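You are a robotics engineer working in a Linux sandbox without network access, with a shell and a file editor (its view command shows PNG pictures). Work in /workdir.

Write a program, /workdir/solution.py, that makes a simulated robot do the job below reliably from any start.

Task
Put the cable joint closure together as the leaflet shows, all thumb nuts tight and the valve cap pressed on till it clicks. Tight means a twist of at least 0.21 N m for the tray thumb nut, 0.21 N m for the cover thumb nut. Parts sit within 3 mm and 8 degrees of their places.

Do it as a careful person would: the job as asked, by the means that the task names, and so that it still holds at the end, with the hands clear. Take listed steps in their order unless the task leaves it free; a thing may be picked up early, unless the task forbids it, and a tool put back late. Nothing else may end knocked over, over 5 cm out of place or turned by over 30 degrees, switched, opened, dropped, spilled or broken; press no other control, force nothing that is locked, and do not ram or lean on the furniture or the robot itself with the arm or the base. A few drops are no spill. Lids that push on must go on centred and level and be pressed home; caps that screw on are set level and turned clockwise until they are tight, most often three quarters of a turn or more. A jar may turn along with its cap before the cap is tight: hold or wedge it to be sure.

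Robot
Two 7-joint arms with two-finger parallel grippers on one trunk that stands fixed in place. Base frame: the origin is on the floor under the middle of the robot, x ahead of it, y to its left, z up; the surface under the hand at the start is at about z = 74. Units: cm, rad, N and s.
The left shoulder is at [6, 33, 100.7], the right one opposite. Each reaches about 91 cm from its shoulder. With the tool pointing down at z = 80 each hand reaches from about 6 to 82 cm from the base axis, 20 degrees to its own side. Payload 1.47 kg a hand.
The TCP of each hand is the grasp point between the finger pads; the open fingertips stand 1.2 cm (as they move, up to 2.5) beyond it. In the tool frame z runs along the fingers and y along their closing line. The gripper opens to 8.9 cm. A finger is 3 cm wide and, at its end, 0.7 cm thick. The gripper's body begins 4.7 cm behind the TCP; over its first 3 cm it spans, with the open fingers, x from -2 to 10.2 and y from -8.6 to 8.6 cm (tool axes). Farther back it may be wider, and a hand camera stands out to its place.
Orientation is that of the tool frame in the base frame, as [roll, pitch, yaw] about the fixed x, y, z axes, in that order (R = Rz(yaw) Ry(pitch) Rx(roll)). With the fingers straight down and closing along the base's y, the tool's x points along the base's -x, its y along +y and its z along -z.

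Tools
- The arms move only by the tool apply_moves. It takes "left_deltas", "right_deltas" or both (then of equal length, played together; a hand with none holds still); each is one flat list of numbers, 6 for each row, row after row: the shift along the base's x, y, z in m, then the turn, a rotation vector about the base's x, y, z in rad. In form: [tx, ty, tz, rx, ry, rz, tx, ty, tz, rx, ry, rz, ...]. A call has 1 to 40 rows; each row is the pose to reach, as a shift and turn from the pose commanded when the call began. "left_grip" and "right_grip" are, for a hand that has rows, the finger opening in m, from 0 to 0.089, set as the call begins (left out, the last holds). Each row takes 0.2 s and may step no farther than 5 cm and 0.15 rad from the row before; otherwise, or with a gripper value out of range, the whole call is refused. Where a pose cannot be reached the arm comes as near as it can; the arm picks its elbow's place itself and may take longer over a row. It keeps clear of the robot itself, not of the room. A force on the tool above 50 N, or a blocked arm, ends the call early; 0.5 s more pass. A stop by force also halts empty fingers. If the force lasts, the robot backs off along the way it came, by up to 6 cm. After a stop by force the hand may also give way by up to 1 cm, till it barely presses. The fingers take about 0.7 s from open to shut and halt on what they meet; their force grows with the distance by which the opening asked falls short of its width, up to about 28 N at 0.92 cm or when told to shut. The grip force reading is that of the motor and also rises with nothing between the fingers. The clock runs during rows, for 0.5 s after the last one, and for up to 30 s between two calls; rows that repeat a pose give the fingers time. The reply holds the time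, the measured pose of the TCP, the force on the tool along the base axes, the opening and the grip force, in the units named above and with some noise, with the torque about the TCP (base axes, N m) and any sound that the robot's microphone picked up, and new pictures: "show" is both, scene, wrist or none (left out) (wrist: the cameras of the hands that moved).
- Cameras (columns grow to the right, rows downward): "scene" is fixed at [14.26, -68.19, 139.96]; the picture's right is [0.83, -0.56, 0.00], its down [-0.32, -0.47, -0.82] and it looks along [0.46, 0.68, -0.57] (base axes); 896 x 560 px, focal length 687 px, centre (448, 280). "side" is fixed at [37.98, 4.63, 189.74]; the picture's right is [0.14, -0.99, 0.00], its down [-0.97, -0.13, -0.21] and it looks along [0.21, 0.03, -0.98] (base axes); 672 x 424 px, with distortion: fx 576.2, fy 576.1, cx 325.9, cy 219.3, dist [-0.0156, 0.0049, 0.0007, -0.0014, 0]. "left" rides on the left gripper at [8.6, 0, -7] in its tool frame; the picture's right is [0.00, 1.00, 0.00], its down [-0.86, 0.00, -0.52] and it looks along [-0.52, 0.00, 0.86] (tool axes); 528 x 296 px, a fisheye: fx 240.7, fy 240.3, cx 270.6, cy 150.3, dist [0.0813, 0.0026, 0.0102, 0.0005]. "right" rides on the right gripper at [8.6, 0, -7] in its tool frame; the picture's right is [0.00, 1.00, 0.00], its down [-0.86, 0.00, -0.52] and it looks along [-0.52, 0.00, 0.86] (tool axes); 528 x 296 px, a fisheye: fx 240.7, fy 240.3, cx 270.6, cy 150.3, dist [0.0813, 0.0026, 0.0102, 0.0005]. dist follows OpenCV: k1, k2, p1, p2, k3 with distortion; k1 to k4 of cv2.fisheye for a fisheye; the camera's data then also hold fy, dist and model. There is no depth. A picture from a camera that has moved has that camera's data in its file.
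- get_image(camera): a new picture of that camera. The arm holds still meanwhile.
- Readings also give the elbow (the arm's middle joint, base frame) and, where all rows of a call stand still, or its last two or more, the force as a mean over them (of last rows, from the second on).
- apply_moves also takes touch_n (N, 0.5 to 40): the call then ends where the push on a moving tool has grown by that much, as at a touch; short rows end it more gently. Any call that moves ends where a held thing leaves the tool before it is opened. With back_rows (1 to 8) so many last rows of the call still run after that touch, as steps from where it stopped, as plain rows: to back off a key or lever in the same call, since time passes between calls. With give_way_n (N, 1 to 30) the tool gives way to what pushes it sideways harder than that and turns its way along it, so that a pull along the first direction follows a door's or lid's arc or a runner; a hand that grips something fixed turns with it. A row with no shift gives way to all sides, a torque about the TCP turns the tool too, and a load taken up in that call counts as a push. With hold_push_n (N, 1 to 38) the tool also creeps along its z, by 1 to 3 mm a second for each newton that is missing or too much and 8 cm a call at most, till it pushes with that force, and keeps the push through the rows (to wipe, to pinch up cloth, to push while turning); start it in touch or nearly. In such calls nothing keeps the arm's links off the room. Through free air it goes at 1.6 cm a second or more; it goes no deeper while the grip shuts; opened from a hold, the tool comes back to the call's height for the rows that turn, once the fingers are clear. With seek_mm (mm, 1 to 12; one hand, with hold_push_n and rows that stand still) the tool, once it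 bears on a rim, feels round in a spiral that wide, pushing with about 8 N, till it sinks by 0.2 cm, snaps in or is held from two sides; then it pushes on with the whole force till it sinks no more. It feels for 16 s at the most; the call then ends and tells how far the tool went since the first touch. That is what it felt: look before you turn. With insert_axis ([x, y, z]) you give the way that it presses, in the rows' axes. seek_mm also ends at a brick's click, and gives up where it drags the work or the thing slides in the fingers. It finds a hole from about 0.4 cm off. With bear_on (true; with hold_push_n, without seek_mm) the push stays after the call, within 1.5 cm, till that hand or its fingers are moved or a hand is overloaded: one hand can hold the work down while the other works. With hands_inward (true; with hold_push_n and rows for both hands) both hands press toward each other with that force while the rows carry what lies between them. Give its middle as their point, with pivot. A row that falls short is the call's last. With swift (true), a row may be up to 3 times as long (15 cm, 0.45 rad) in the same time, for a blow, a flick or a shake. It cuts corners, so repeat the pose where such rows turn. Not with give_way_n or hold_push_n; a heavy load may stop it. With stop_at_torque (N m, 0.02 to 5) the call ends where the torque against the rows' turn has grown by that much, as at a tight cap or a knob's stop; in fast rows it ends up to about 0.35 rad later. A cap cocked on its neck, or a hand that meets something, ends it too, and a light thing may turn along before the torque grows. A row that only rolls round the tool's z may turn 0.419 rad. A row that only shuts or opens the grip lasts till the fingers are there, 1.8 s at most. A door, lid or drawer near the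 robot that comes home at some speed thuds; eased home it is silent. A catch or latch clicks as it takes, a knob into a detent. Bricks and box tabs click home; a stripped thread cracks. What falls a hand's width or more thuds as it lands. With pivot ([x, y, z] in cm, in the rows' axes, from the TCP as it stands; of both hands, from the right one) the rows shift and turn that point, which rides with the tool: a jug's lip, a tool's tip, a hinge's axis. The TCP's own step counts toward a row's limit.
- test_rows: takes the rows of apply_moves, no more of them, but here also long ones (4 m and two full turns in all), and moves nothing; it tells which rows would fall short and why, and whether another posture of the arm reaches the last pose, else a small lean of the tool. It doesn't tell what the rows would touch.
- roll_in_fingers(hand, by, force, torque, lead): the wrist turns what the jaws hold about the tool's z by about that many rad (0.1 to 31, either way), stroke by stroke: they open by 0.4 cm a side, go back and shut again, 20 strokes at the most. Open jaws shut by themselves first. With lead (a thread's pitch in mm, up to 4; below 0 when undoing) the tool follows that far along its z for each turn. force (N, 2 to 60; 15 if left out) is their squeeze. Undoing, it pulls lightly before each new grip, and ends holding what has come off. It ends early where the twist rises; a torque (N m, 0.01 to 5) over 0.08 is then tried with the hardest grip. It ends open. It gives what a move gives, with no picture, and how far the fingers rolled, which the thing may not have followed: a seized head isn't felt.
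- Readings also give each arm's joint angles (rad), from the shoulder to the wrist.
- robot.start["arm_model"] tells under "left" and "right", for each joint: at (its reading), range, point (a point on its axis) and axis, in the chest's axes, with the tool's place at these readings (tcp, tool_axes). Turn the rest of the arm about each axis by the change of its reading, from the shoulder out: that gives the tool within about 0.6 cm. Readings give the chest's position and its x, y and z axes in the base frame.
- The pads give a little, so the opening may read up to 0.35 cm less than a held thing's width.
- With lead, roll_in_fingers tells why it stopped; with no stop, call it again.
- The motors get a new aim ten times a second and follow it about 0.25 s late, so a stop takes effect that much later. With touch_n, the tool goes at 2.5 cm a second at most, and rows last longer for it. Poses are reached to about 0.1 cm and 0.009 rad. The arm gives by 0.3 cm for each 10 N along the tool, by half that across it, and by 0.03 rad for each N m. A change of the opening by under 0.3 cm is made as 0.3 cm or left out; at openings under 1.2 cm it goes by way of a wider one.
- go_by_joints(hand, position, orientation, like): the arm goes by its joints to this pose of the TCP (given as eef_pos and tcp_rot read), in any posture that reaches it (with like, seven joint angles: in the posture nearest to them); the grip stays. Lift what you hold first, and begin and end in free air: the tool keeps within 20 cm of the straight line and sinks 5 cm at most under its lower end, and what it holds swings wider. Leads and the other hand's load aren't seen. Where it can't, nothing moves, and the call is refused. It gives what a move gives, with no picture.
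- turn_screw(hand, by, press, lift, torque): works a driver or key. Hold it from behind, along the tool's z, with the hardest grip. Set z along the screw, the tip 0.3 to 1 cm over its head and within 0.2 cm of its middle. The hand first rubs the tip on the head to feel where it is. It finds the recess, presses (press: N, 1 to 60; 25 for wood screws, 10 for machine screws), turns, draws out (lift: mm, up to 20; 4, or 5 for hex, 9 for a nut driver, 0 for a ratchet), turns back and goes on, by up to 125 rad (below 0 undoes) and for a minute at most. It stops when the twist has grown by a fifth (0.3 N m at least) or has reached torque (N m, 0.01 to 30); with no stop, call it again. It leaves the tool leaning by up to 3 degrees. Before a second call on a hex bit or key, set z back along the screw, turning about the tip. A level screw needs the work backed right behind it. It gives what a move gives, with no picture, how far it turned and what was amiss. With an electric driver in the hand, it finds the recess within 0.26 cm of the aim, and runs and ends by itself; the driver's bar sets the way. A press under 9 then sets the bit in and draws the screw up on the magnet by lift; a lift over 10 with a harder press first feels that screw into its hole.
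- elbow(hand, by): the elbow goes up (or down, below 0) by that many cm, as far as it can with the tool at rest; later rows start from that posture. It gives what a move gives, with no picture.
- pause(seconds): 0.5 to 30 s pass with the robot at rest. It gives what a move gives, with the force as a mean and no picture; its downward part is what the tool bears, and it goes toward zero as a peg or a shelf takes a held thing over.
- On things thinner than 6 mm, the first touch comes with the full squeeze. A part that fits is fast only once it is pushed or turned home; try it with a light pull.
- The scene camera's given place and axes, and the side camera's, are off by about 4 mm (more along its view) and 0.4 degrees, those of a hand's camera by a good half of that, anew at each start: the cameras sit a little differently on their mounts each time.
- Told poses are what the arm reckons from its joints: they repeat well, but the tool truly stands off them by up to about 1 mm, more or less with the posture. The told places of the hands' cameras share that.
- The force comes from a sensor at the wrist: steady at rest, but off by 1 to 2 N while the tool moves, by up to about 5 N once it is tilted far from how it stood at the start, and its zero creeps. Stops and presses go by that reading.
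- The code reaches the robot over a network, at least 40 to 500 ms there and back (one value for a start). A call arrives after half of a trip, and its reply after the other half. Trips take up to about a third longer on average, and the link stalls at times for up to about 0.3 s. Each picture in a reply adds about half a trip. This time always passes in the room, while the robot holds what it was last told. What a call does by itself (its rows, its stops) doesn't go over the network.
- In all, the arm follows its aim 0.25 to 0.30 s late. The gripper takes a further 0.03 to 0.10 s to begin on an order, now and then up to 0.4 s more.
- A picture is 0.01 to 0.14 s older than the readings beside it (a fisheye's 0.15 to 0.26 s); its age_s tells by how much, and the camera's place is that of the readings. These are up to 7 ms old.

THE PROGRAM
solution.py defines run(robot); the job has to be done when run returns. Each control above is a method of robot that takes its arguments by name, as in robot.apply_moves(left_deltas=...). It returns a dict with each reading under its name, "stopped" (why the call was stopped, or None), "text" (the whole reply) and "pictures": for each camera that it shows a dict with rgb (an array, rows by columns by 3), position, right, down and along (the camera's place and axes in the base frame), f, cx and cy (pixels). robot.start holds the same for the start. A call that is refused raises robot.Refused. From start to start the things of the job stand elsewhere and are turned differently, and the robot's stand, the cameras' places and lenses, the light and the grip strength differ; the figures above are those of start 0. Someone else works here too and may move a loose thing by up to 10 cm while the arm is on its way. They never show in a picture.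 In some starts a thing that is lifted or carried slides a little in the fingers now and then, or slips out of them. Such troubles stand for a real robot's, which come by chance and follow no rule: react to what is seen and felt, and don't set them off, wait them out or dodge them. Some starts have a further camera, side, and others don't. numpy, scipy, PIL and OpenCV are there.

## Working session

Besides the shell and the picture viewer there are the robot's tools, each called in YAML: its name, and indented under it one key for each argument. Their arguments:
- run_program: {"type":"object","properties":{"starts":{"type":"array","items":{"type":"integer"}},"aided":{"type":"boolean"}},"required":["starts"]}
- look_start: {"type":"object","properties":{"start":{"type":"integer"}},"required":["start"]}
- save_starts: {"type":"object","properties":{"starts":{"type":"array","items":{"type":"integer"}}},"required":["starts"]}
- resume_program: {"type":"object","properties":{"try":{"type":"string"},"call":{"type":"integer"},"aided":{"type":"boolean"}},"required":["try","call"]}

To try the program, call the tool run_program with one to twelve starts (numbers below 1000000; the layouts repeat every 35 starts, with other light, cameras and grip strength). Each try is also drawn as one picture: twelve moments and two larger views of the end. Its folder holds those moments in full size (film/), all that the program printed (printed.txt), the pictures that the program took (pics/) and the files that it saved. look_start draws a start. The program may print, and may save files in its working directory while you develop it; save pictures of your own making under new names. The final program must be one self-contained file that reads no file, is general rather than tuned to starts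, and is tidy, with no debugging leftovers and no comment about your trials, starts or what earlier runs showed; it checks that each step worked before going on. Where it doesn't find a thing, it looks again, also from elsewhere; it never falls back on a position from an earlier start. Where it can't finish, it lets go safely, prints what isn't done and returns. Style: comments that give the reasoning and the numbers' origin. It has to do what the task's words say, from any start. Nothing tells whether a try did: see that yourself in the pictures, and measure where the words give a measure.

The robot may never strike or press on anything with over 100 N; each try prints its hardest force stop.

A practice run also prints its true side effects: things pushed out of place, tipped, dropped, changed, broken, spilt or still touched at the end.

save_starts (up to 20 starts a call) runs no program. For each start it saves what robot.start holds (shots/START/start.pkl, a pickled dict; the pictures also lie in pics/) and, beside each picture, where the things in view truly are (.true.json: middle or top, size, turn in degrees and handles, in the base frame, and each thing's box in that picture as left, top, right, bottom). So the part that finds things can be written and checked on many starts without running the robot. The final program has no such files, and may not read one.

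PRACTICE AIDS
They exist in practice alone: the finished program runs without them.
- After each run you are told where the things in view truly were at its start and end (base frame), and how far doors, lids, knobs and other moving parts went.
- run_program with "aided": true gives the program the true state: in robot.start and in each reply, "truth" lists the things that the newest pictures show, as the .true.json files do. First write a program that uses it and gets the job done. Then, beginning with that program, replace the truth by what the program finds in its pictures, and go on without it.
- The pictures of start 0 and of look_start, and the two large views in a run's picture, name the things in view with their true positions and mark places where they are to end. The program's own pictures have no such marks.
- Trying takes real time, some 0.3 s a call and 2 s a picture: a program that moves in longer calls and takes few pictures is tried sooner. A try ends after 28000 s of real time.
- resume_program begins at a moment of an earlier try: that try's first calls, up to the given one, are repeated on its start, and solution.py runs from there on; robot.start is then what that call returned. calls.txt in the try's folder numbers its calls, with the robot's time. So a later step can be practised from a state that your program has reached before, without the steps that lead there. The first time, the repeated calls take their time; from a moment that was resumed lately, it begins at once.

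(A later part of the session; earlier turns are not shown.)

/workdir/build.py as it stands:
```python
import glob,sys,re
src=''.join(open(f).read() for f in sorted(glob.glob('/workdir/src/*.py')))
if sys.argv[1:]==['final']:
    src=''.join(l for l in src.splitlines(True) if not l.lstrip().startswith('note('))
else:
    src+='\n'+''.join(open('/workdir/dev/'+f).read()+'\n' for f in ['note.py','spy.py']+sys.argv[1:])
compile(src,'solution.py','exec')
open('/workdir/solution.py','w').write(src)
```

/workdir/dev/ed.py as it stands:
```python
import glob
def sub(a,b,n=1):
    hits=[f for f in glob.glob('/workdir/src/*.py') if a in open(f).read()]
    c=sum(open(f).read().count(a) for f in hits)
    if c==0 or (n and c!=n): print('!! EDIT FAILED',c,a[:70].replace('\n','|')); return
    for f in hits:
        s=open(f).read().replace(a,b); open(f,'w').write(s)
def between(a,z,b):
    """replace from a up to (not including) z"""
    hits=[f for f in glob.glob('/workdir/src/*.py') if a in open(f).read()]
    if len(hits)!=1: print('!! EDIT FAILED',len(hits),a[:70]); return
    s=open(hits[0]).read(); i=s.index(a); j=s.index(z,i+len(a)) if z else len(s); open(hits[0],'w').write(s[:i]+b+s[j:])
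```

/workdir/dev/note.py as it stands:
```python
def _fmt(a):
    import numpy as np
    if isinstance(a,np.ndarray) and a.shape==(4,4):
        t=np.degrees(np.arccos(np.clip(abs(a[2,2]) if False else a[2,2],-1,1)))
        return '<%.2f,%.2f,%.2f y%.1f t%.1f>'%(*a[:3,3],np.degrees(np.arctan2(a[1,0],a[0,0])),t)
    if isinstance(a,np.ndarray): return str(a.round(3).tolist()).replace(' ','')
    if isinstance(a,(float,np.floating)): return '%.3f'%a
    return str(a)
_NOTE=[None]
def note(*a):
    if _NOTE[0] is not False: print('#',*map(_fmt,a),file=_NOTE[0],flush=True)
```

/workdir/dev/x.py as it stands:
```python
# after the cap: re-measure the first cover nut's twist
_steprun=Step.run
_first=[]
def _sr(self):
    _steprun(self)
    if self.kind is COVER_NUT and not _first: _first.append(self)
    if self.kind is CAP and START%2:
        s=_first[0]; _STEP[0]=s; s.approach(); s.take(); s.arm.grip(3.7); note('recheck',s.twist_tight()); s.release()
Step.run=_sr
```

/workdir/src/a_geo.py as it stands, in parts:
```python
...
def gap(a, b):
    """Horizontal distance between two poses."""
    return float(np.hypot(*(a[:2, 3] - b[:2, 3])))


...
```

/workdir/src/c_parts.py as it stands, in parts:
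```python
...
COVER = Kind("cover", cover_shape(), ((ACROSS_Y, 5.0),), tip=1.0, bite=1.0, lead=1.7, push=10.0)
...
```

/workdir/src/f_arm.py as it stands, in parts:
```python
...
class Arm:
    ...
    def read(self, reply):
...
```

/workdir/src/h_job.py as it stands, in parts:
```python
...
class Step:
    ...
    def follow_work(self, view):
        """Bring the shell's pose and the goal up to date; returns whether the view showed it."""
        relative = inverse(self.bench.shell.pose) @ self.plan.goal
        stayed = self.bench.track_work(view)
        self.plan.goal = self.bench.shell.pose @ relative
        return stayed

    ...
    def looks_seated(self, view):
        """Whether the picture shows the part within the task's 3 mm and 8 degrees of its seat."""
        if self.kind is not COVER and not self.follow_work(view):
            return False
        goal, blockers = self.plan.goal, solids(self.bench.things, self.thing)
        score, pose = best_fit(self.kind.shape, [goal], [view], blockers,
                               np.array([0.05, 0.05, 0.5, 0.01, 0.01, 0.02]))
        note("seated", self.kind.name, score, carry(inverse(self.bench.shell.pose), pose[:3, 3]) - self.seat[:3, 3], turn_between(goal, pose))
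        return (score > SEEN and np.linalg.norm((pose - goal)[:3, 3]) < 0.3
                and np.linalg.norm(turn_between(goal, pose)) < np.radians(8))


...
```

```bash
cd /workdir && python3 - <<'E'
exec(open('/workdir/dev/ed.py').read())
sub('''        """Bring the shell's pose and the goal up to date; returns whether the view showed it."""
''','''        """Bring the shell's pose and the goal up to date; returns False if it had to be sought."""
        if self.kind is COVER and gap(self.thing.pose, self.target) < 8:
            return True     # the cover hides it
''')
sub("if self.kind is not COVER and not self.follow_work(view):","if not self.follow_work(view):")
E
python3 build.py x.py && export OMP_NUM_THREADS=1 OPENBLAS_NUM_THREADS=1 && (M=0 python3 mock.py 009_start111 2>&1 | tail -8 > /tmp/m0.txt & M=1 python3 mock.py 009_start103 slip:blanking_seal:90,0 slip:cartridge:0,90 move:earth_link slide:blue_tray:0.5,0.2,0.05 slip:cover_thumb_nut:180,0 slip:valve_cap:90,0 shell:100 2>&1 | tail -30 > /tmp/m1.txt; wait); cat /tmp/m0.txt /tmp/m1.txt
```

```text
cover thumb nut: it is not where it was
cover thumb nut: it is not where it was
off: [] unused []
EVENT ['slip', 'blanking_seal', '90,0']
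blanking seal: it slipped out of the fingers
blanking seal: it is not where it was
EVENT ['move', 'earth_link']
blanking seal: it is not where it was
EVENT ['shell', '100']
EVENT ['slip', 'cartridge', '0,90']
cartridge: it slipped out of the fingers
earth link: it is not where it was
EVENT ['slide', 'blue_tray', '0.5,0.2,0.05']
blue tray: it has slid in the fingers
EVENT ['slip', 'cover_thumb_nut', '180,0']
cover thumb nut: it slipped out of the fingers
cover thumb nut: it slipped out of the fingers
cover thumb nut: it is nowhere to be seen
cover thumb nut: it is nowhere to be seen
cover thumb nut: it is nowhere to be seen
cover thumb nut: it is nowhere to be seen
cover thumb nut: it is nowhere to be seen
cover thumb nut: it is nowhere to be seen
cover thumb nut: it is nowhere to be seen
cover thumb nut: it is nowhere to be seen
Stopped: the cover thumb nut would not go to its place.
Not fitted: cover thumb nut, cover thumb nut, cover thumb nut, cover thumb nut, valve cap.
off: [('cover thumb nut', 0.6), ('cover thumb nut', 17.8), ('cover thumb nut', 7.5), ('cover thumb nut', 13.3), ('valve cap', 41.8)] unused [['slip', 'valve_cap', '90,0']]
```

run_program:
  starts: [140,141,142,143]

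```text
start 140: the program ran to its end; ended at 1280 s after 476 calls; force stops 0; side effects: none; picture: runs/011_start140/film.png
truly, at the start (base frame, cm): closure shell middle [58.8, 13.0, 77.7], turned -89.0 degrees; cable seal middle [39.9, 24.2, 75.7], turned 11.0 degrees; blanking seal middle [73.6, -10.0, 75.7], turned 50.0 degrees; blanking seal middle [72.3, 18.6, 75.7], turned 164.0 degrees; cable seal middle [70.7, 9.1, 75.7], turned -159.0 degrees; desiccant cartridge middle [39.1, 1.0, 76.3], turned -39.0 degrees; earth link middle [75.1, -40.1, 76.0], turned -135.0 degrees; splice tray middle [56.0, -19.4, 74.5], turned -7.0 degrees; splice tray middle [72.6, -18.7, 74.5], turned -4.0 degrees; splice tray middle [62.3, -35.9, 74.5], turned -178.0 degrees; splice tray middle [58.5, -10.5, 74.5], turned 1.0 degrees; tray lid middle [83.2, -27.8, 75.2], turned 6.0 degrees; closure cover middle [56.2, 45.1, 76.1], turned -6.0 degrees; tray thumb nut middle [84.2, 36.3, 74.8], turned 105.0 degrees; cover thumb nut middle [46.6, 12.6, 74.8], turned -43.0 degrees; cover thumb nut middle [79.6, 42.0, 74.8], turned -49.0 degrees
truly, at the end (base frame, cm): closure shell middle [54.9, 22.5, 80.3], turned -53.0 degrees; cable seal middle [46.5, 32.4, 82.4], turned 127.0 degrees; blanking seal middle [62.0, 11.5, 82.4], turned 127.0 degrees; blanking seal middle [48.2, 33.8, 78.4], turned 127.0 degrees; cable seal middle [63.9, 12.8, 78.4], turned -53.0 degrees; desiccant cartridge middle [48.7, 30.0, 79.9], turned -33.0 degrees; earth link middle [60.1, 14.1, 79.8], turned -53.0 degrees; splice tray middle [53.5, 21.4, 79.3], turned 127.0 degrees; splice tray middle [54.2, 21.9, 79.7], turned 127.0 degrees; splice tray middle [54.9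, 22.5, 80.2], turned -53.0 degrees; splice tray middle [55.6, 22.9, 80.7], turned 127.0 degrees; tray lid middle [56.0, 23.3, 81.1], turned 127.0 degrees; closure cover middle [57.8, 24.8, 82.2], turned -53.0 degrees; tray thumb nut middle [56.7, 23.8, 81.6], turned 135.0 degrees; cover thumb nut middle [46.6, 12.6, 74.8], turned -43.0 degrees; cover thumb nut middle [79.6, 42.0, 74.8], turned -49.0 degrees
earth link: it is not home yet
earth link: the fingers did not close on it
green tray: it is not home yet
green tray: the fingers did not close on it
brown tray: it is not where it was
tray thumb nut: it is not where it was
cover thumb nut: it slipped out of the fingers
cover thumb nut: it is nowhere to be seen
cover thumb nut: it is nowhere to be seen
cover thumb nut: it is nowhere to be seen
cover thumb nut: it is nowhere to be seen
cover thumb nut: it is nowhere to be seen
cover thumb nut: it is not where it was
cover thumb nut: it is stuck
cover thumb nut: it is stuck
cover thumb nut: it is stuck
Stopped: the cover thumb nut would not go to its place.
Not fitted: cover thumb nut, cover thumb nut, cover thumb nut, cover thumb nut, valve cap.

start 141: the program ran to its end; ended at 928 s after 360 calls; force stops 0; side effects: none; picture: runs/011_start141/film.png
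truly, at the start (base frame, cm): closure shell middle [56.0, -4.0, 77.7], turned -90.0 degrees; cable seal middle [70.5, -15.1, 75.7], turned -48.0 degrees; blanking seal middle [72.1, 0.0, 75.7], turned -81.0 degrees; blanking seal middle [66.1, -24.2, 75.7], turned 46.0 degrees; cable seal middle [44.5, 4.0, 75.7], turned -171.0 degrees; desiccant cartridge middle [49.5, -49.2, 76.3], turned -20.0 degrees; earth link middle [67.2, -1.4, 76.0], turned -162.0 degrees; splice tray middle [37.7, -37.2, 74.5], turned 4.0 degrees; splice tray middle [67.0, -32.2, 74.5], turned 8.0 degrees; splice tray middle [69.9, -52.3, 74.5], turned 172.0 degrees; splice tray middle [39.2, -17.9, 74.5], turned 171.0 degrees; tray lid middle [74.5, -41.6, 75.2], turned -2.0 degrees; closure cover middle [58.6, 33.7, 76.1], turned 11.0 degrees; tray thumb nut middle [69.8, 13.9, 74.8], turned -11.0 degrees; cover thumb nut middle [44.3, 12.7, 74.8], turned 141.0 degrees; cover thumb nut middle [35.5, 7.4, 74.8], turned -21.0 degrees
truly, at the end (base frame, cm): closure shell middle [41.0, 0.9, 80.3], turned -90.0 degrees; cable seal middle [39.6, 13.8, 78.4], turned -90.0 degrees; blanking seal middle [39.6, -12.1, 78.4], turned -90.0 degrees; blanking seal middle [41.9, 13.8, 82.4], turned 90.0 degrees; cable seal middle [41.9, -12.1, 82.4], turned 90.0 degrees; desiccant cartridge middle [41.4, 10.7, 79.9], turned 67.0 degrees; earth link middle [41.8, -8.9, 79.8], turned 90.0 degrees; splice tray middle [42.8, 0.9, 79.3], turned 90.0 degrees; splice tray middle [42.0, 0.8, 79.9], turned 90.0 degrees; splice tray middle [41.1, 0.8, 80.4], turned -90.0 degrees; tray lid middle [39.6, 0.8, 81.1], turned 90.0 degrees; closure cover middle [37.4, 0.8, 82.5], turned -90.0 degrees;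 tray thumb nut middle [38.7, 0.9, 81.6], turned -64.0 degrees; cover thumb nut middle [34.7, 9.9, 76.3], turned 109.0 degrees; cover thumb nut middle [41.2, -8.1, 87.8], turned -73.0 degrees; cover thumb nut middle [40.6, 9.9, 88.1], turned 71.0 degrees
cover thumb nut: it did not go in
cover thumb nut: something lies where it was to be stood
cover thumb nut: something lies where it was to be stood
cover thumb nut: something lies where it was to be stood
cover thumb nut: something lies where it was to be stood
cover thumb nut: something lies where it was to be stood
cover thumb nut: something lies where it was to be stood
cover thumb nut: something lies where it was to be stood
cover thumb nut: something lies where it was to be stood
cover thumb nut: something lies where it was to be stood
cover thumb nut: something lies where it was to be stood
cover thumb nut: the left arm fell short
Stopped: the cover thumb nut would not go to its place.
Not fitted: cover thumb nut, valve cap.

start 142: the program ran to its end; ended at 1067 s after 388 calls; force stops 0; side effects: none; picture: runs/011_start142/film.png
truly, at the start (base frame, cm): closure shell middle [55.9, -4.4, 77.7], turned -90.0 degrees; cable seal middle [57.8, 18.3, 75.7], turned -178.0 degrees; blanking seal middle [70.0, 9.0, 75.7], turned 157.0 degrees; blanking seal middle [64.9, 13.0, 75.7], turned -105.0 degrees; cable seal middle [33.3, 5.3, 75.7], turned 145.0 degrees; desiccant cartridge middle [62.4, -27.4, 76.3], turned -69.0 degrees; earth link middle [68.4, -18.6, 76.0], turned 153.0 degrees; splice tray middle [53.5, -37.7, 74.5], turned 25.0 degrees; splice tray middle [70.5, -34.0, 74.5], turned -2.0 degrees; splice tray middle [39.3, -48.1, 74.5], turned -109.0 degrees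; splice tray middle [49.4, -25.6, 74.5], turned 13.0 degrees; tray lid middle [79.5, -43.1, 75.2], turned -8.0 degrees; closure cover middle [64.0, 30.8, 76.1], turned -6.0 degrees; tray thumb nut middle [72.5, -9.0, 74.8], turned -163.0 degrees; cover thumb nut middle [40.1, -5.9, 74.8], turned 162.0 degrees; cover thumb nut middle [67.9, 2.4, 74.8], turned 78.0 degrees
truly, at the end (base frame, cm): closure shell middle [55.8, -4.4, 77.7], turned -90.0 degrees; cable seal middle [53.4, 8.5, 78.1], turned -90.0 degrees; blanking seal middle [58.0, 8.6, 78.1], turned 90.0 degrees; blanking seal middle [53.6, -17.4, 78.1], turned -90.0 degrees; cable seal middle [58.3, -17.4, 78.1], turned 90.0 degrees; desiccant cartridge middle [55.8, 5.4, 77.1], turned -40.0 degrees; earth link middle [56.0, -14.3, 76.8], turned 90.0 degrees; splice tray middle [55.9, -4.4, 75.7], turned 90.0 degrees; splice tray middle [55.9, -4.4, 76.7], turned 90.0 degrees; splice tray middle [55.9, -4.5, 77.7], turned -90.0 degrees; tray lid middle [55.9, -4.5, 79.4], turned 90.0 degrees; closure cover middle [55.9, -4.4, 81.9], turned -90.0 degrees; tray thumb nut middle [55.8, -4.4, 80.4], turned -164.0 degrees; cover thumb nut middle [62.5, -13.4, 81.3], turned 74.0 degrees; cover thumb nut middle [49.2, 4.5, 81.3], turned 75.0 degrees; cover thumb nut middle [62.4, 4.6, 81.3], turned 116.0 degrees
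cover thumb nut: it slipped out of the fingers
cover thumb nut: it has slid in the fingers

start 143: the program ran to its end; ended at 383 s after 120 calls; force stops 1, the hardest at 50 N; side effects: none; picture: runs/011_start143/film.png
truly, at the start (base frame, cm): closure shell middle [56.0, 6.0, 77.7], turned -90.0 degrees; cable seal middle [35.4, 23.5, 75.7], turned 54.0 degrees; blanking seal middle [86.2, -19.8, 75.7], turned -15.0 degrees; blanking seal middle [43.2, 2.1, 75.7], turned -86.0 degrees; cable seal middle [40.8, 17.6, 75.7], turned 126.0 degrees; desiccant cartridge middle [49.9, -11.5, 76.3], turned 123.0 degrees; earth link middle [55.3, -16.8, 76.0], turned 10.0 degrees; splice tray middle [42.8, -23.8, 74.5], turned -5.0 degrees; splice tray middle [71.2, -23.9, 74.5], turned -6.0 degrees; splice tray middle [45.1, -38.4, 74.5], turned 21.0 degrees; splice tray middle [38.5, -8.3, 74.5], turned 122.0 degrees; tray lid middle [70.4, -37.7, 75.2], turned 21.0 degrees; closure cover middle [61.5, 39.5, 76.1], turned 0.0 degrees; tray thumb nut middle [71.5, 20.6, 74.8], turned -136.0 degrees; cover thumb nut middle [39.0, 30.9, 74.8], turned -22.0 degrees; cover thumb nut middle [68.7, 11.5, 74.8], turned 40.0 degrees
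truly, at the end (base frame, cm): closure shell middle [56.0, 6.0, 77.7], turned -90.0 degrees; cable seal middle [53.7, 18.9, 78.1], turned 90.0 degrees; blanking seal middle [86.2, -19.8, 75.7], turned -15.0 degrees; blanking seal middle [58.3, 19.0, 78.1], turned -90.0 degrees; cable seal middle [58.3, -7.1, 78.1], turned 90.0 degrees; desiccant cartridge middle [49.9, -11.5, 76.3], turned 123.0 degrees; earth link middle [55.3, -16.8, 76.0], turned 10.0 degrees; splice tray middle [42.8, -23.8, 74.5], turned -5.0 degrees; splice tray middle [71.2, -23.9, 74.5], turned -6.0 degrees; splice tray middle [45.1, -38.4, 74.5], turned 21.0 degrees; splice tray middle [38.5, -8.3, 74.5], turned 122.0 degrees; tray lid middle [70.4, -37.7, 75.2], turned 21.0 degrees; closure cover middle [61.5, 39.5, 76.1], turned 0.0 degrees; tray thumb nut middle [71.5, 20.6, 74.8], turned -136.0 degrees; cover thumb nut middle [39.0, 30.9, 74.8], turned -22.0 degrees; cover thumb nut middle [68.7, 11.5, 74.8], turned 40.0 degrees
blanking seal: the right hand met something
blanking seal: the fingers did not close on it
blanking seal: the fingers did not close on it
blanking seal: the fingers did not close on it
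blanking seal: the fingers did not close on it
blanking seal: the fingers did not close on it
blanking seal: the fingers did not close on it
blanking seal: the fingers did not close on it
blanking seal: the fingers did not close on it
blanking seal: the fingers did not close on it
Stopped: the blanking seal would not go to its place.
Not fitted: blanking seal, cartridge, earth link, blue tray, orange tray, green tray, brown tray, tray lid, tray thumb nut, cover, cover thumb nut, cover thumb nut, cover thumb nut, cover thumb nut, valve cap.
```

```bash
cd /workdir; ls; ls runs | tail -20; wc -l src/*.py; cat dev/x.py
```

```text
build.py
cands.py
dev
lay.py
mock.py
mont.py
old
pics
runs
shots
sm.py
solution.py
src
start0
tr.sh
v
007_start0
007_start105
007_start35
007_start70
008_start0
008_start1
008_start14
008_start2
009_start103
009_start104
009_start109
009_start111
010_start140
010_start141
010_start142
010_start143
011_start140
011_start141
011_start142
011_start143
   92 src/a_geo.py
  183 src/b_shape.py
  214 src/c_parts.py
  124 src/d_view.py
  258 src/e_find.py
  177 src/f_arm.py
  128 src/g_plan.py
  534 src/h_job.py
 1710 total
# after the cap: re-measure the first cover nut's twist
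_steprun=Step.run
_first=[]
def _sr(self):
    _steprun(self)
    if self.kind is COVER_NUT and not _first: _first.append(self)
    if self.kind is CAP and START%2:
        s=_first[0]; _STEP[0]=s; s.approach(); s.take(); s.arm.grip(3.7); note('recheck',s.twist_tight()); s.release()
Step.run=_sr
```

```bash
cd /workdir; cat src/h_job.py
```

```text
# ------------------------------------------------------------------------------------------------
# The bench: what lies where, and getting about over it
# ------------------------------------------------------------------------------------------------

AREA = ((26, -72), (100, 64))   # the part of the bench that the two arms cover
# Large and vivid things come first: once found, they rule out false finds in and on them.
WANTED = {SHELL: 1, COVER: 1, BLUE_TRAY: 1, ORANGE_TRAY: 2, GREEN_TRAY: 1, LID: 1, LINK: 1,
          LEAFLET: 1, CARTRIDGE: 1, RED_SEAL: 2, COVER_NUT: 5, CAP: 1, GREY_SEAL: 2}


class Bench:
    """Keeps track of the things, and moves the hands between them."""

    def __init__(self, robot):
        self.robot = robot
        self.arms = [Arm(robot, "left"), Arm(robot, "right")]
        self.things = []
        self.clutter = np.zeros((0, 3))     # points of the bench where nothing may be stood

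    def all(self, kind):
        return [thing for thing in self.things if thing.kind is kind]

    @property
    def shell(self):
        return self.all(SHELL)[0]

    def park(self, arm):
        rest = flat(44, 50 * arm.side, TABLE + 24) @ DOWN
        if gap(arm.aim, rest) > 2:
            self.travel(arm, rest, arm.move)

    def route(self, arm, goal):
        """Waypoints up, across and down; across bends toward the shoulder to miss the leaflet."""
        ends = [arm.within_reach(raised(tool, max(0, CRUISE - tool[2, 3]))) for tool in (arm.aim, goal)]
        hand = hand_points(WIDE_OPEN)[::3]
        for back in (0, 8, 16):
            bends = [nudged(end, (-back, 0, 0)) for end in ends if back and end[0, 3] > 60]
            waypoints = [ends[0], *bends, ends[1], goal]
            rooms = [clearance(carry(row, hand), solids(self.all(LEAFLET)))
                     for row in arm.path(waypoints, 4, 0.3)]
            if min(rooms) >= min(1.5, rooms[0], rooms[-1]):
                break
        return waypoints

    def travel(self, arm, goal, go, **options):
        """Take a hand to a pose in free air, by the arm's move or look."""
        goal = arm.within_reach(goal)
        if not arm.holding:
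            arm.straighten()
        try:
            return go(*self.route(arm, goal), step=6, swift=True, **options)
        except Slipped:
            raise
        except Setback:
            arm.unfold()    # the arm cannot get there from the posture it was in
            return go(*self.route(arm, goal), **options)

    def look_from(self, arm, tool, **options):
        """A view from this tool pose, once the other arm is out of the way."""
        for other in self.arms:
            if other is not arm:
                self.park(other)
        return self.travel(arm, tool, arm.look, **options)

    def look_down(self, arm, x, y, height):
        """A view from this place; leaning the tool by 0.45 rad points the camera nearly down."""
        tool = DOWN @ frame(turn=(0, 0.45, 0))
        tool[:3, 3] = (x, y, TABLE + height) - carry(tool, arm.camera.mount[:3, 3])
        return self.look_from(arm, tool, opening=None if arm.holding else WIDE_OPEN)

    def look_around(self, pose):
        """Three views of the surroundings of a pose, by a free hand if one is near enough."""
        x, y = np.clip(pose[:2, 3], (42, -55), (80, 55))
        arm = min(self.arms, key=lambda arm: abs(arm.shoulder[1] - y) + 40 * arm.holding)
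        height = 32 if arm.holding else 26
        return [self.look_down(arm, x + dx, y + dy, height)
                for dx, dy in ((3, -8), (-7, 0), (3, 8))]

    def sweep(self, second=False):
        """Views of the whole bench; a second sweep is lower and looks from between the first's."""
        places = [(50, 41), (78, 41), (78, 13), (50, 13)]
        if second:
            places = [(42, 52), (64, 52), (82, 30), (64, 27), (74, 3), (56, 3), (38, 3), (40, 27)]
        return [self.look_down(arm, x, y * arm.side, 27 if second else 36)
                for arm in self.arms for x, y in places]

    def circle_shell(self):
        """Views that differ only by a turn of the wrist: they show where the tool's true axis is."""
        views = []
        for arm in self.arms[::-1]:
            tool = flat(*self.shell.pose[:2, 3], CRUISE + 3, arm.bearing(self.shell.pose)) @ DOWN
            while arm.slack(tool) < 1:
                tool = tool @ flat(x=-0.5)
            views += [self.look_from(arm, tool @ flat(yaw=yaw)) for yaw in (-2.1, 0, 2.1)]
        return views

    def calibrate(self, views):
        """Find the shell and calibrate both cameras on it; returns the views, or None."""
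        self.things = []
        if not self.gather(views, [SHELL]):
            return None
        shell, close = self.shell, self.circle_shell()
        score, pose = follow(SHELL.shape, shell.pose, close[-1:], [])
        note("still", score, pose)
        if score < SEEN:
            return None     # it was moved meanwhile
        for _ in range(2):
            for arm in self.arms:
                own = [view for view in views + close if view.camera is arm.camera]
                shell.pose = calibrate(arm.camera, SHELL.shape, shell.pose,
                                       best_views(own, SHELL.shape, shell.pose, 6))
                note("calib", arm.hand, shell.pose, arm.camera.mount[:3, 3], arm.camera.centre, arm.camera.focal)
            note("ends", [round(float(edge_match(SHELL.shape, p, close, [])), 3) for p in likenesses(SHELL, shell.pose)])
            # Only the cartridge ring and the earth pins tell its ends apart.
            shell.pose = max(likenesses(SHELL, shell.pose),
                             key=lambda pose: edge_match(SHELL.shape, pose, close, []))
        shell.seat = np.eye(4)
        return views + close

    def gather(self, views, kinds):
        """Add those things of these kinds that are still missing; returns whether all are there."""
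        for kind in kinds:
            missing, blockers = WANTED[kind] - len(self.all(kind)), solids(self.things)
            if missing:
                note("search", kind.name)
                found = search_bench(kind.shape, TABLE + kind.stand, views, blockers, AREA, missing)
                poses = distinct(kind.shape, found, blockers, SEEN)
                self.things += [Thing(kind, pose) for pose in poses[:missing]]
        return all(len(self.all(kind)) == WANTED[kind] for kind in kinds)

    def survey(self):
        """Find every part, looking again from elsewhere if one does not show."""
        views = (self.calibrate([arm.view(self.robot.start) for arm in self.arms] + self.sweep())
                 or self.calibrate(self.sweep(second=True)) or self.calibrate(self.sweep()))
        if not views:
            raise Setback("the shell is nowhere to be seen")
        if not self.gather(views, WANTED):
            again = self.sweep(second=True)
            self.gather(again, WANTED)
            views += again
        for dull, vivid in DULLER.items():
            tones = {thing: vividness(vivid.shape, thing.pose, views, solids(self.things, thing))
                     for thing in self.all(vivid)}
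            note("tones", np.array(list(tones.values()), float))
            if tones and min(tones.values()) < VIVID:
                min(tones, key=tones.get).kind = dull
        # All that is neither mat nor a part is clutter, and so is the rack under the lid.
        points = grid(*(np.arange(low - 4, high, 1.5) for low, high in zip(*AREA)), [TABLE])
        self.clutter = points[(colour_share(points, "mat", views, []) < 0.15)
                              & (self.room(points, *self.all(LID)) > 1.5)]

    def room(self, points, *but):
        """How far each point is from the nearest known thing."""
        return np.min([shape.box_distance(carry(inverse(pose), points))
                       for shape, pose in solids(self.things, *but)], axis=0)

    def free_spot(self, thing, seat, arm=None):
        """A place on the bare mat with room for the hand, in easy reach of the arms concerned."""
        points = grid(np.arange(30, 72, 1.5), np.arange(-50, 50, 1.5), [TABLE + 0.5])
        room = np.minimum(self.room(points, thing), cKDTree(self.clutter).query(points)[0] + 1)
        room -= np.hypot(*thing.kind.shape.high[:2])
        cost = np.maximum(0, 6 - room) ** 2 + 0.02 * np.linalg.norm(points - thing.pose[:3, 3], axis=1)
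        for user in (arm or self.nearest_arm(thing.pose), self.nearest_arm(seat)):
            away = np.linalg.norm(points[:, :2] - user.shoulder[:2], axis=1)
            cost += 0.1 * np.maximum(0, abs(away - 51) - 11) ** 2
        return points[cost.argmin(), :2]

    def nearest_arm(self, pose):
        return min(self.arms, key=lambda arm: np.linalg.norm(arm.shoulder - pose[:3, 3]))

    def track(self, thing, views, freedom=ON_BENCH):
        """Bring a thing's pose up to date; returns whether it is still about where it was."""
        blockers = solids(self.things, thing)
        score, pose = follow(thing.kind.shape, thing.pose, views, blockers, freedom)
        note("track", thing.kind.name, score, pose, pose[:3, 3] - thing.pose[:3, 3])
        if score > SEEN:
            thing.pose = pose
        return score > SEEN

    def track_work(self, view):
        """Measure the shell, or the cover once that hides it; returns whether it had stayed put."""
        work = [thing for thing in self.things if thing.seat is not None]
        base = next((thing for thing in work if thing.kind is COVER), self.shell)
        stayed = self.track(base, [view], NEAR_BENCH)
        if not stayed:
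            blockers = solids(self.things, *work)
            found = search_bench(base.kind.shape, base.pose[2, 3], self.sweep(), blockers,
                                 surroundings(base.pose))
            poses = distinct(base.kind.shape, found, [], SEEN)
            if not poses:
                raise Setback("the shell is nowhere to be seen")
            base.pose = min(likenesses(base.kind, poses[0]),
                            key=lambda pose: np.linalg.norm(turn_between(pose, base.pose)))
        origin = base.pose @ inverse(base.seat)
        for thing in work:
            thing.pose = origin @ thing.seat
        return stayed

    def find_again(self, thing):
        """Look for a thing that was moved or has fallen: around its last place, then all over."""
        if not (self.find_in(thing, self.look_around(thing.pose), surroundings(thing.pose))
                or self.find_in(thing, self.sweep(second=True), AREA)):
            raise Setback("it is nowhere to be seen")

    def find_in(self, thing, views, area):
        """Search an area for a thing; returns whether it was found."""
        kind, shape, blockers = thing.kind, thing.kind.shape, solids(self.things, thing)
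        found = [follow(shape, thing.pose, views, blockers, ANYHOW),
                 *search_bench(shape, TABLE + kind.stand, views, blockers, area),
                 *search_fallen(shape, views, blockers, area)]
        for pose in distinct(shape, found, blockers, SURE):
            dull = vividness(shape, pose, views, blockers) < VIVID
            if kind not in (DULLER.values() if dull else DULLER):
                thing.pose = settled(shape, pose)
                note("found again", kind.name, thing.pose)
                return True
        return False


def surroundings(pose):
    """The area in which a thing ends up that is moved by 10 cm, or falls from the moving hand."""
    return np.clip(pose[:2, 3] + [(-17, -17), (17, 17)], *AREA)


# ------------------------------------------------------------------------------------------------
# Fitting one part
# ------------------------------------------------------------------------------------------------

PITCH = 0.1     # the studs are M6


class Step:
    """Takes one part to its seat, and deals with what goes wrong on the way."""

    def __init__(self, bench, kind, seat):
        self.bench, self.kind, self.seat = bench, kind, seat
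        self.thing = self.plan = None
        self.lost = False   # whether the part has to be looked for
        self.failed = []    # tool poses at which taking the part did not work

    @property
    def arm(self):
        return self.plan.arm

    @property
    def target(self):
        return self.bench.shell.pose @ self.seat

    @property
    def held(self):
        """Where the part is while it is in the fingers."""
        return self.arm.pose @ inverse(self.plan.grasp)

    @property
    def height(self):
        """How far the held part is above its seat."""
        return self.held[2, 3] - self.target[2, 3]

    def run(self):
        loose = [thing for thing in self.bench.all(self.kind) if thing.seat is None]
        if not loose:
            raise Setback("no %s is to be seen" % self.kind.name)
        self.thing = min(loose, key=lambda thing: self.plan_for(thing)[0])
        for count in range(12):
            try:
                if self.plan and self.arm.holding:
                    self.put_aside()
                if count < 10 and self.attempt():
                    self.thing.seat, self.thing.pose = self.seat, self.target
                    return
            except (Setback, self.bench.robot.Refused) as trouble:
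                print("%s: %s" % (self.kind.name, trouble))
                note("SETBACK", self.kind.name, trouble)
                if isinstance(trouble, Slipped):
                    self.arm.holding, self.lost, self.thing.pose = False, True, self.held
        raise Setback("the %s would not go to its place" % self.kind.name)

    def attempt(self):
        """One pick and one place; returns whether the part is now fitted."""
        if self.lost:
            self.bench.find_again(self.thing)
        self.approach()
        self.take()
        if not (self.plan.fits and self.started()):
            self.lift()
            if not self.plan.fits:
                self.put_down()
                return False
            self.insert()
        done = self.tighten() if self.kind.twist else self.press()
        self.lost = not self.looks_seated(self.release())
        if self.lost or not done:
            raise Setback("it is not home yet")
        return True

    def plan_for(self, thing):
        """Cost and plan of the best next move with a thing."""
        bench, kind, pose = self.bench, self.kind, thing.pose

        def tried(tool):
            return sum(gap(tool, other) < 1.5 and np.linalg.norm(turn_between(tool, other)) < 0.4
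                       for other in self.failed)

        def best(options):
            options = [(cost + 3 * tried(pose @ plan.grasp), plan) for cost, plan in options]
            return cheapest(options, pose, solids(bench.things, thing))

        direct = best(fitting_options(bench.arms, kind, pose, self.target))
        if direct[0] < 5:
            return direct
        spot = bench.free_spot(thing, self.target)
        cost, plan = best(staging_options(bench.arms, kind, pose, self.target, spot))
        return min(direct, (cost + 2, plan), key=lambda option: option[0])

    def approach(self):
        """Come up to the part, measuring it from 10 cm and again from just above it."""
        bench, thing = self.bench, self.thing
        self.lost = True
        cost, plan = self.plan_for(thing)
        if plan is None:
            raise Setback("no hand can get at it")
        self.plan = plan
        note("PLAN", self.kind.name, cost, plan.arm.hand, plan.fits, plan.air, thing.pose, thing.pose @ plan.grasp, plan.goal @ plan.grasp)
        if self.kind is COVER and plan.fits:
            self.hover_until_work_seen()    # once it is held, the cover hides the shell
        far = bench.look_from(self.arm, thing.pose @ plan.grasp @ flat(z=-10),
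                              opening=plan.width + 2 * plan.air)
        if bench.track(thing, [far]):
            near = self.arm.look(thing.pose @ plan.grasp @ flat(z=-3.2), step=2.5)
            self.lost = not (bench.track(thing, [near])
                             and bench.track(thing, [far, near], NEAR_BENCH))
        if self.lost:
            raise Setback("it is not where it was")

    def take(self):
        """Bring the fingers round the part and close them."""
        arm, plan, tool = self.arm, self.plan, self.thing.pose @ self.plan.grasp
        arm.move(tool @ flat(z=-2.7), tool, step=0.5, touch_n=4)
        if np.linalg.norm(arm.pose[:3, 3] - tool[:3, 3]) < 0.25:
            arm.grip(0)
            note("gripped", arm.opening - plan.width, arm.pose[:3, 3] - tool[:3, 3])
            if -0.4 < arm.opening - plan.width < 0.3:   # the pads give by up to 0.35 cm
                # Closing centres the part between the fingers; along the other axes it stays put.
                plan.grasp = plan.grasp @ frame(carry(inverse(tool), arm.pose[:3, 3]) * (1, 0, 1))
                arm.holding = True
                return
            arm.grip(max(plan.width, arm.opening) + 2 * plan.air)
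        self.failed.append(tool)
        self.lost = True
        arm.move(arm.within_reach(tool @ flat(z=-8)))
        raise Setback("the fingers did not close on it")

    def started(self):
        """Whether the held part is in its slot, or on its pins, posts or stud."""
        return gap(self.held, self.target) < 0.4 and self.height < self.kind.lead - 0.2

    def lift(self):
        """Lift the part, unless it brings more along: the cover weighs 4 N, the rest under 1 N."""
        arm, start = self.arm, self.arm.aim
        arm.move(start @ flat(z=-4), step=2)
        note("load", -arm.force[2])
        if -arm.force[2] > (7.5 if self.kind is COVER else 3.5):
            arm.move(start, step=1)
            self.release()
            raise Setback("it is stuck")

    def hover(self):
        """Go to above the part's goal and look."""
        tool = self.plan.goal @ self.plan.grasp
        if self.plan.fits and self.kind.shape.radius > 5:
            # A tray hides the middle of the shell; from 2 cm farther on, two studs show beside it.
            tool[:2, 3] = self.plan.goal[:2, 3] + 2 * tool[:2, 0]
        return self.bench.look_from(self.arm, raised(tool, max(3, CRUISE - tool[2, 3])))

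    def follow_work(self, view):
        """Bring the shell's pose and the goal up to date; returns False if it had to be sought."""
        if self.kind is COVER and gap(self.thing.pose, self.target) < 8:
            return True     # the cover hides it
        relative = inverse(self.bench.shell.pose) @ self.plan.goal
        stayed = self.bench.track_work(view)
        self.plan.goal = self.bench.shell.pose @ relative
        return stayed

    def hover_until_work_seen(self):
        """Measure the work, and the part if it is held, from above its seat; returns the view."""
        for _ in range(3):
            view = self.hover()
            if self.arm.holding and not self.measure_grasp(view):
                raise Setback("it has slid in the fingers")
            if self.follow_work(view):
                return view
        raise Setback("the shell is not where it was")

    def measure_grasp(self, view):
        """Correct the grasp from a view of the held part; returns whether it has stayed put."""
        arm, shape, held = self.arm, self.kind.shape, self.held
        if arm.opening < self.plan.width - 0.6:
            raise Slipped
        level, free = (refine(shape, held, [view], [], np.array(freedom), (12, 8, 5, 3, 2), arm.pose[:3, :3])
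                       for freedom in ([0.2, 0, 0, 0, 0, 0], [0.2, 0.03, 0.2, 0, 0.1, 0]))
        note("inhand", self.kind.name, ((level - held)[:3, 3] @ arm.pose[:3, :3])[0], (free - held)[:3, 3] @ arm.pose[:3, :3], (turn_between(held, free) @ arm.pose[:3, :3])[1], *[edge_match(shape, p, [view], []) for p in (held, level, free)])
        steady = gap(level, held) < 0.3
        self.thing.pose = nudged(held, 0.6 * (level - held)[:3, 3]) if steady else free
        self.plan.grasp = inverse(self.thing.pose) @ arm.pose
        return steady

    def put_aside(self):
        """Stand the held part on a free spot, to take it afresh."""
        plan, blockers = self.plan, solids(self.bench.things, self.thing)
        spot = self.bench.free_spot(self.thing, self.target, self.arm)
        goals = [stood_at(spot, yaw, plan.goal, self.kind, plan.grasp, plan.width)[0]
                 for yaw in np.arange(12) * np.pi / 6]
        plan.fits = False
        plan.goal = min(goals, key=lambda goal: self.arm.strain(goal @ plan.grasp)
                        + crowding(goal @ plan.grasp, plan.width + 2 * SNUG, blockers))
        self.put_down()

    def put_down(self):
        self.measure_grasp(self.hover())
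        goal, tool = self.plan.goal, self.plan.goal @ self.plan.grasp
        if self.arm.feel(raised(tool, -0.5)) > 1.5:
            self.bench.clutter = np.vstack([self.bench.clutter, goal[:3, 3]])
            raise Setback("something lies where it was to be stood")
        self.release()
        self.thing.pose = raised(goal, TABLE - underside(self.kind.shape, goal))

    def release(self):
        """Open a little, draw the fingers out and look back at the part."""
        arm, self.thing.pose = self.arm, self.held
        arm.grip(self.plan.width + 2 * SNUG)
        arm.holding = False
        return arm.look(arm.within_reach(arm.aim @ flat(z=-7)), step=2.5)

    def insert(self):
        """Lower the part toward its seat, feeling round for the way in if it lands on a rim."""
        arm, kind = self.arm, self.kind
        for _ in range(2):
            view, goal = self.hover_until_work_seen(), self.plan.goal
            if kind is COVER_NUT:
                # The cover has a millimetre of play on the studs, so the stud itself is the mark.
                goal = refine(STUD, goal, [view], solids([self.thing]),
                              np.array([0.1, 0.1, 0, 0, 0, 0]), (3, 2, 1.5))
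                note("stud", goal[:3, 3] - self.plan.goal[:3, 3], edge_match(STUD, goal, [view], solids([self.thing])))
            tool = goal @ self.plan.grasp
            arm.move(raised(tool, kind.lead + 1.2), raised(tool, kind.lead + 0.8), step=2.5)
            arm.feel(raised(tool, -0.3))
            note("touch", kind.name, arm.pose[:3, 3] - tool[:3, 3])
            if not self.started():
                arm.move(arm.aim, hold_push_n=min(kind.push, 10), seek_mm=3, insert_axis=[0, 0, -1])
                note("seek", kind.name, arm.pose[:3, 3] - tool[:3, 3])
            if self.started():
                return
        raise Setback("it did not go in")

    def press(self):
        """Push the part home; returns whether it got there, and the cap with a click."""
        arm, push, replies = self.arm, self.kind.push, ""
        for _ in range(6):
            before = self.height
            replies += arm.play([arm.aim] * 8, hold_push_n=push, insert_axis=[0, 0, -1])["text"]
            note("pressed", self.kind.name, (self.held - self.target)[:3, 3], arm.force)
            if before - self.height < 0.1 or (self.height < 0.2 and arm.force[2] > 0.75 * push):
                break
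        if self.kind is CAP:
            return "snap" in replies or "click" in replies
        return self.height < 0.3

    def tighten(self):
        """Run the nut down and twist it tight; returns whether the wrist felt enough twist."""
        arm, width = self.arm, self.plan.width
        arm.screw(arm.wound + WRIST_RANGE, step=0.3, hold_push_n=4)     # a push catches the thread
        place, lowest = arm.pose[:3, 3].copy(), arm.pose[2, 3] - self.height

        def wind_back(to):
            place[2] = max(place[2], lowest)
            arm.screw(min(arm.wound - to, -0.5), place - arm.aim[:3, 3], opening=width + 1.0)

        # It takes six turns, or seven strokes.  Half the grip is enough, and lets the nut run true.
        for _ in range(12):
            wind_back(WRIST_RANGE)
            stroke = arm.wound + WRIST_RANGE
            place[2] -= PITCH * stroke / (2 * np.pi)
            if arm.screw(stroke, (0, 0, -PITCH * stroke / (2 * np.pi)), opening=width - 0.45,
                         anchored=True, stop_at_torque=0.1)["stopped"]:
                wind_back(1.0)
                if self.twist_tight():
                    return True
            if arm.opening < width - 0.3:
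                raise Slipped
        return False

    def twist_tight(self):
        """Turn in small steps with the hardest grip, reading the twist at rest after each.

        It grows by about 0.4 N m a radian and a reading scatters by 0.04 N m, so two readings have
        to be a third above what is asked.  A weak grip slips round the nut before that; then three
        readings that are a tenth above have to do.
        """
        arm, asked = self.arm, self.kind.twist
        zero, twists = arm.torque[2], [0, 0]
        for _ in range(30):
            arm.screw(0.07, opening=0, anchored=True)
            twists.append(arm.torque[2] - zero)
            if sorted(twists)[-2] > 1.33 * asked:
                break
        note("twist", np.array(twists[2:]))
        twists.sort()
        return twists[-2] > 1.33 * asked or twists[-3] > 1.1 * asked

    def looks_seated(self, view):
        """Whether the picture shows the part within the task's 3 mm and 8 degrees of its seat."""
        if not self.follow_work(view):
            return False
        goal, blockers = self.plan.goal, solids(self.bench.things, self.thing)
        score, pose = best_fit(self.kind.shape, [goal], [view], blockers,
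                               np.array([0.05, 0.05, 0.5, 0.01, 0.01, 0.02]))
        note("seated", self.kind.name, score, carry(inverse(self.bench.shell.pose), pose[:3, 3]) - self.seat[:3, 3], turn_between(goal, pose))
        return (score > SEEN and np.linalg.norm((pose - goal)[:3, 3]) < 0.3
                and np.linalg.norm(turn_between(goal, pose)) < np.radians(8))


def run(robot):
    bench, todo = Bench(robot), list(STEPS)
    try:
        bench.survey()
        while todo:
            Step(bench, *todo[0]).run()
            todo.pop(0)
    except (Setback, robot.Refused) as trouble:
        print("Stopped: %s." % trouble)
        print("Not fitted: %s." % ", ".join(kind.name for kind, _ in todo))
    for arm in bench.arms:
        with suppress(Setback, robot.Refused):
            bench.park(arm)
```

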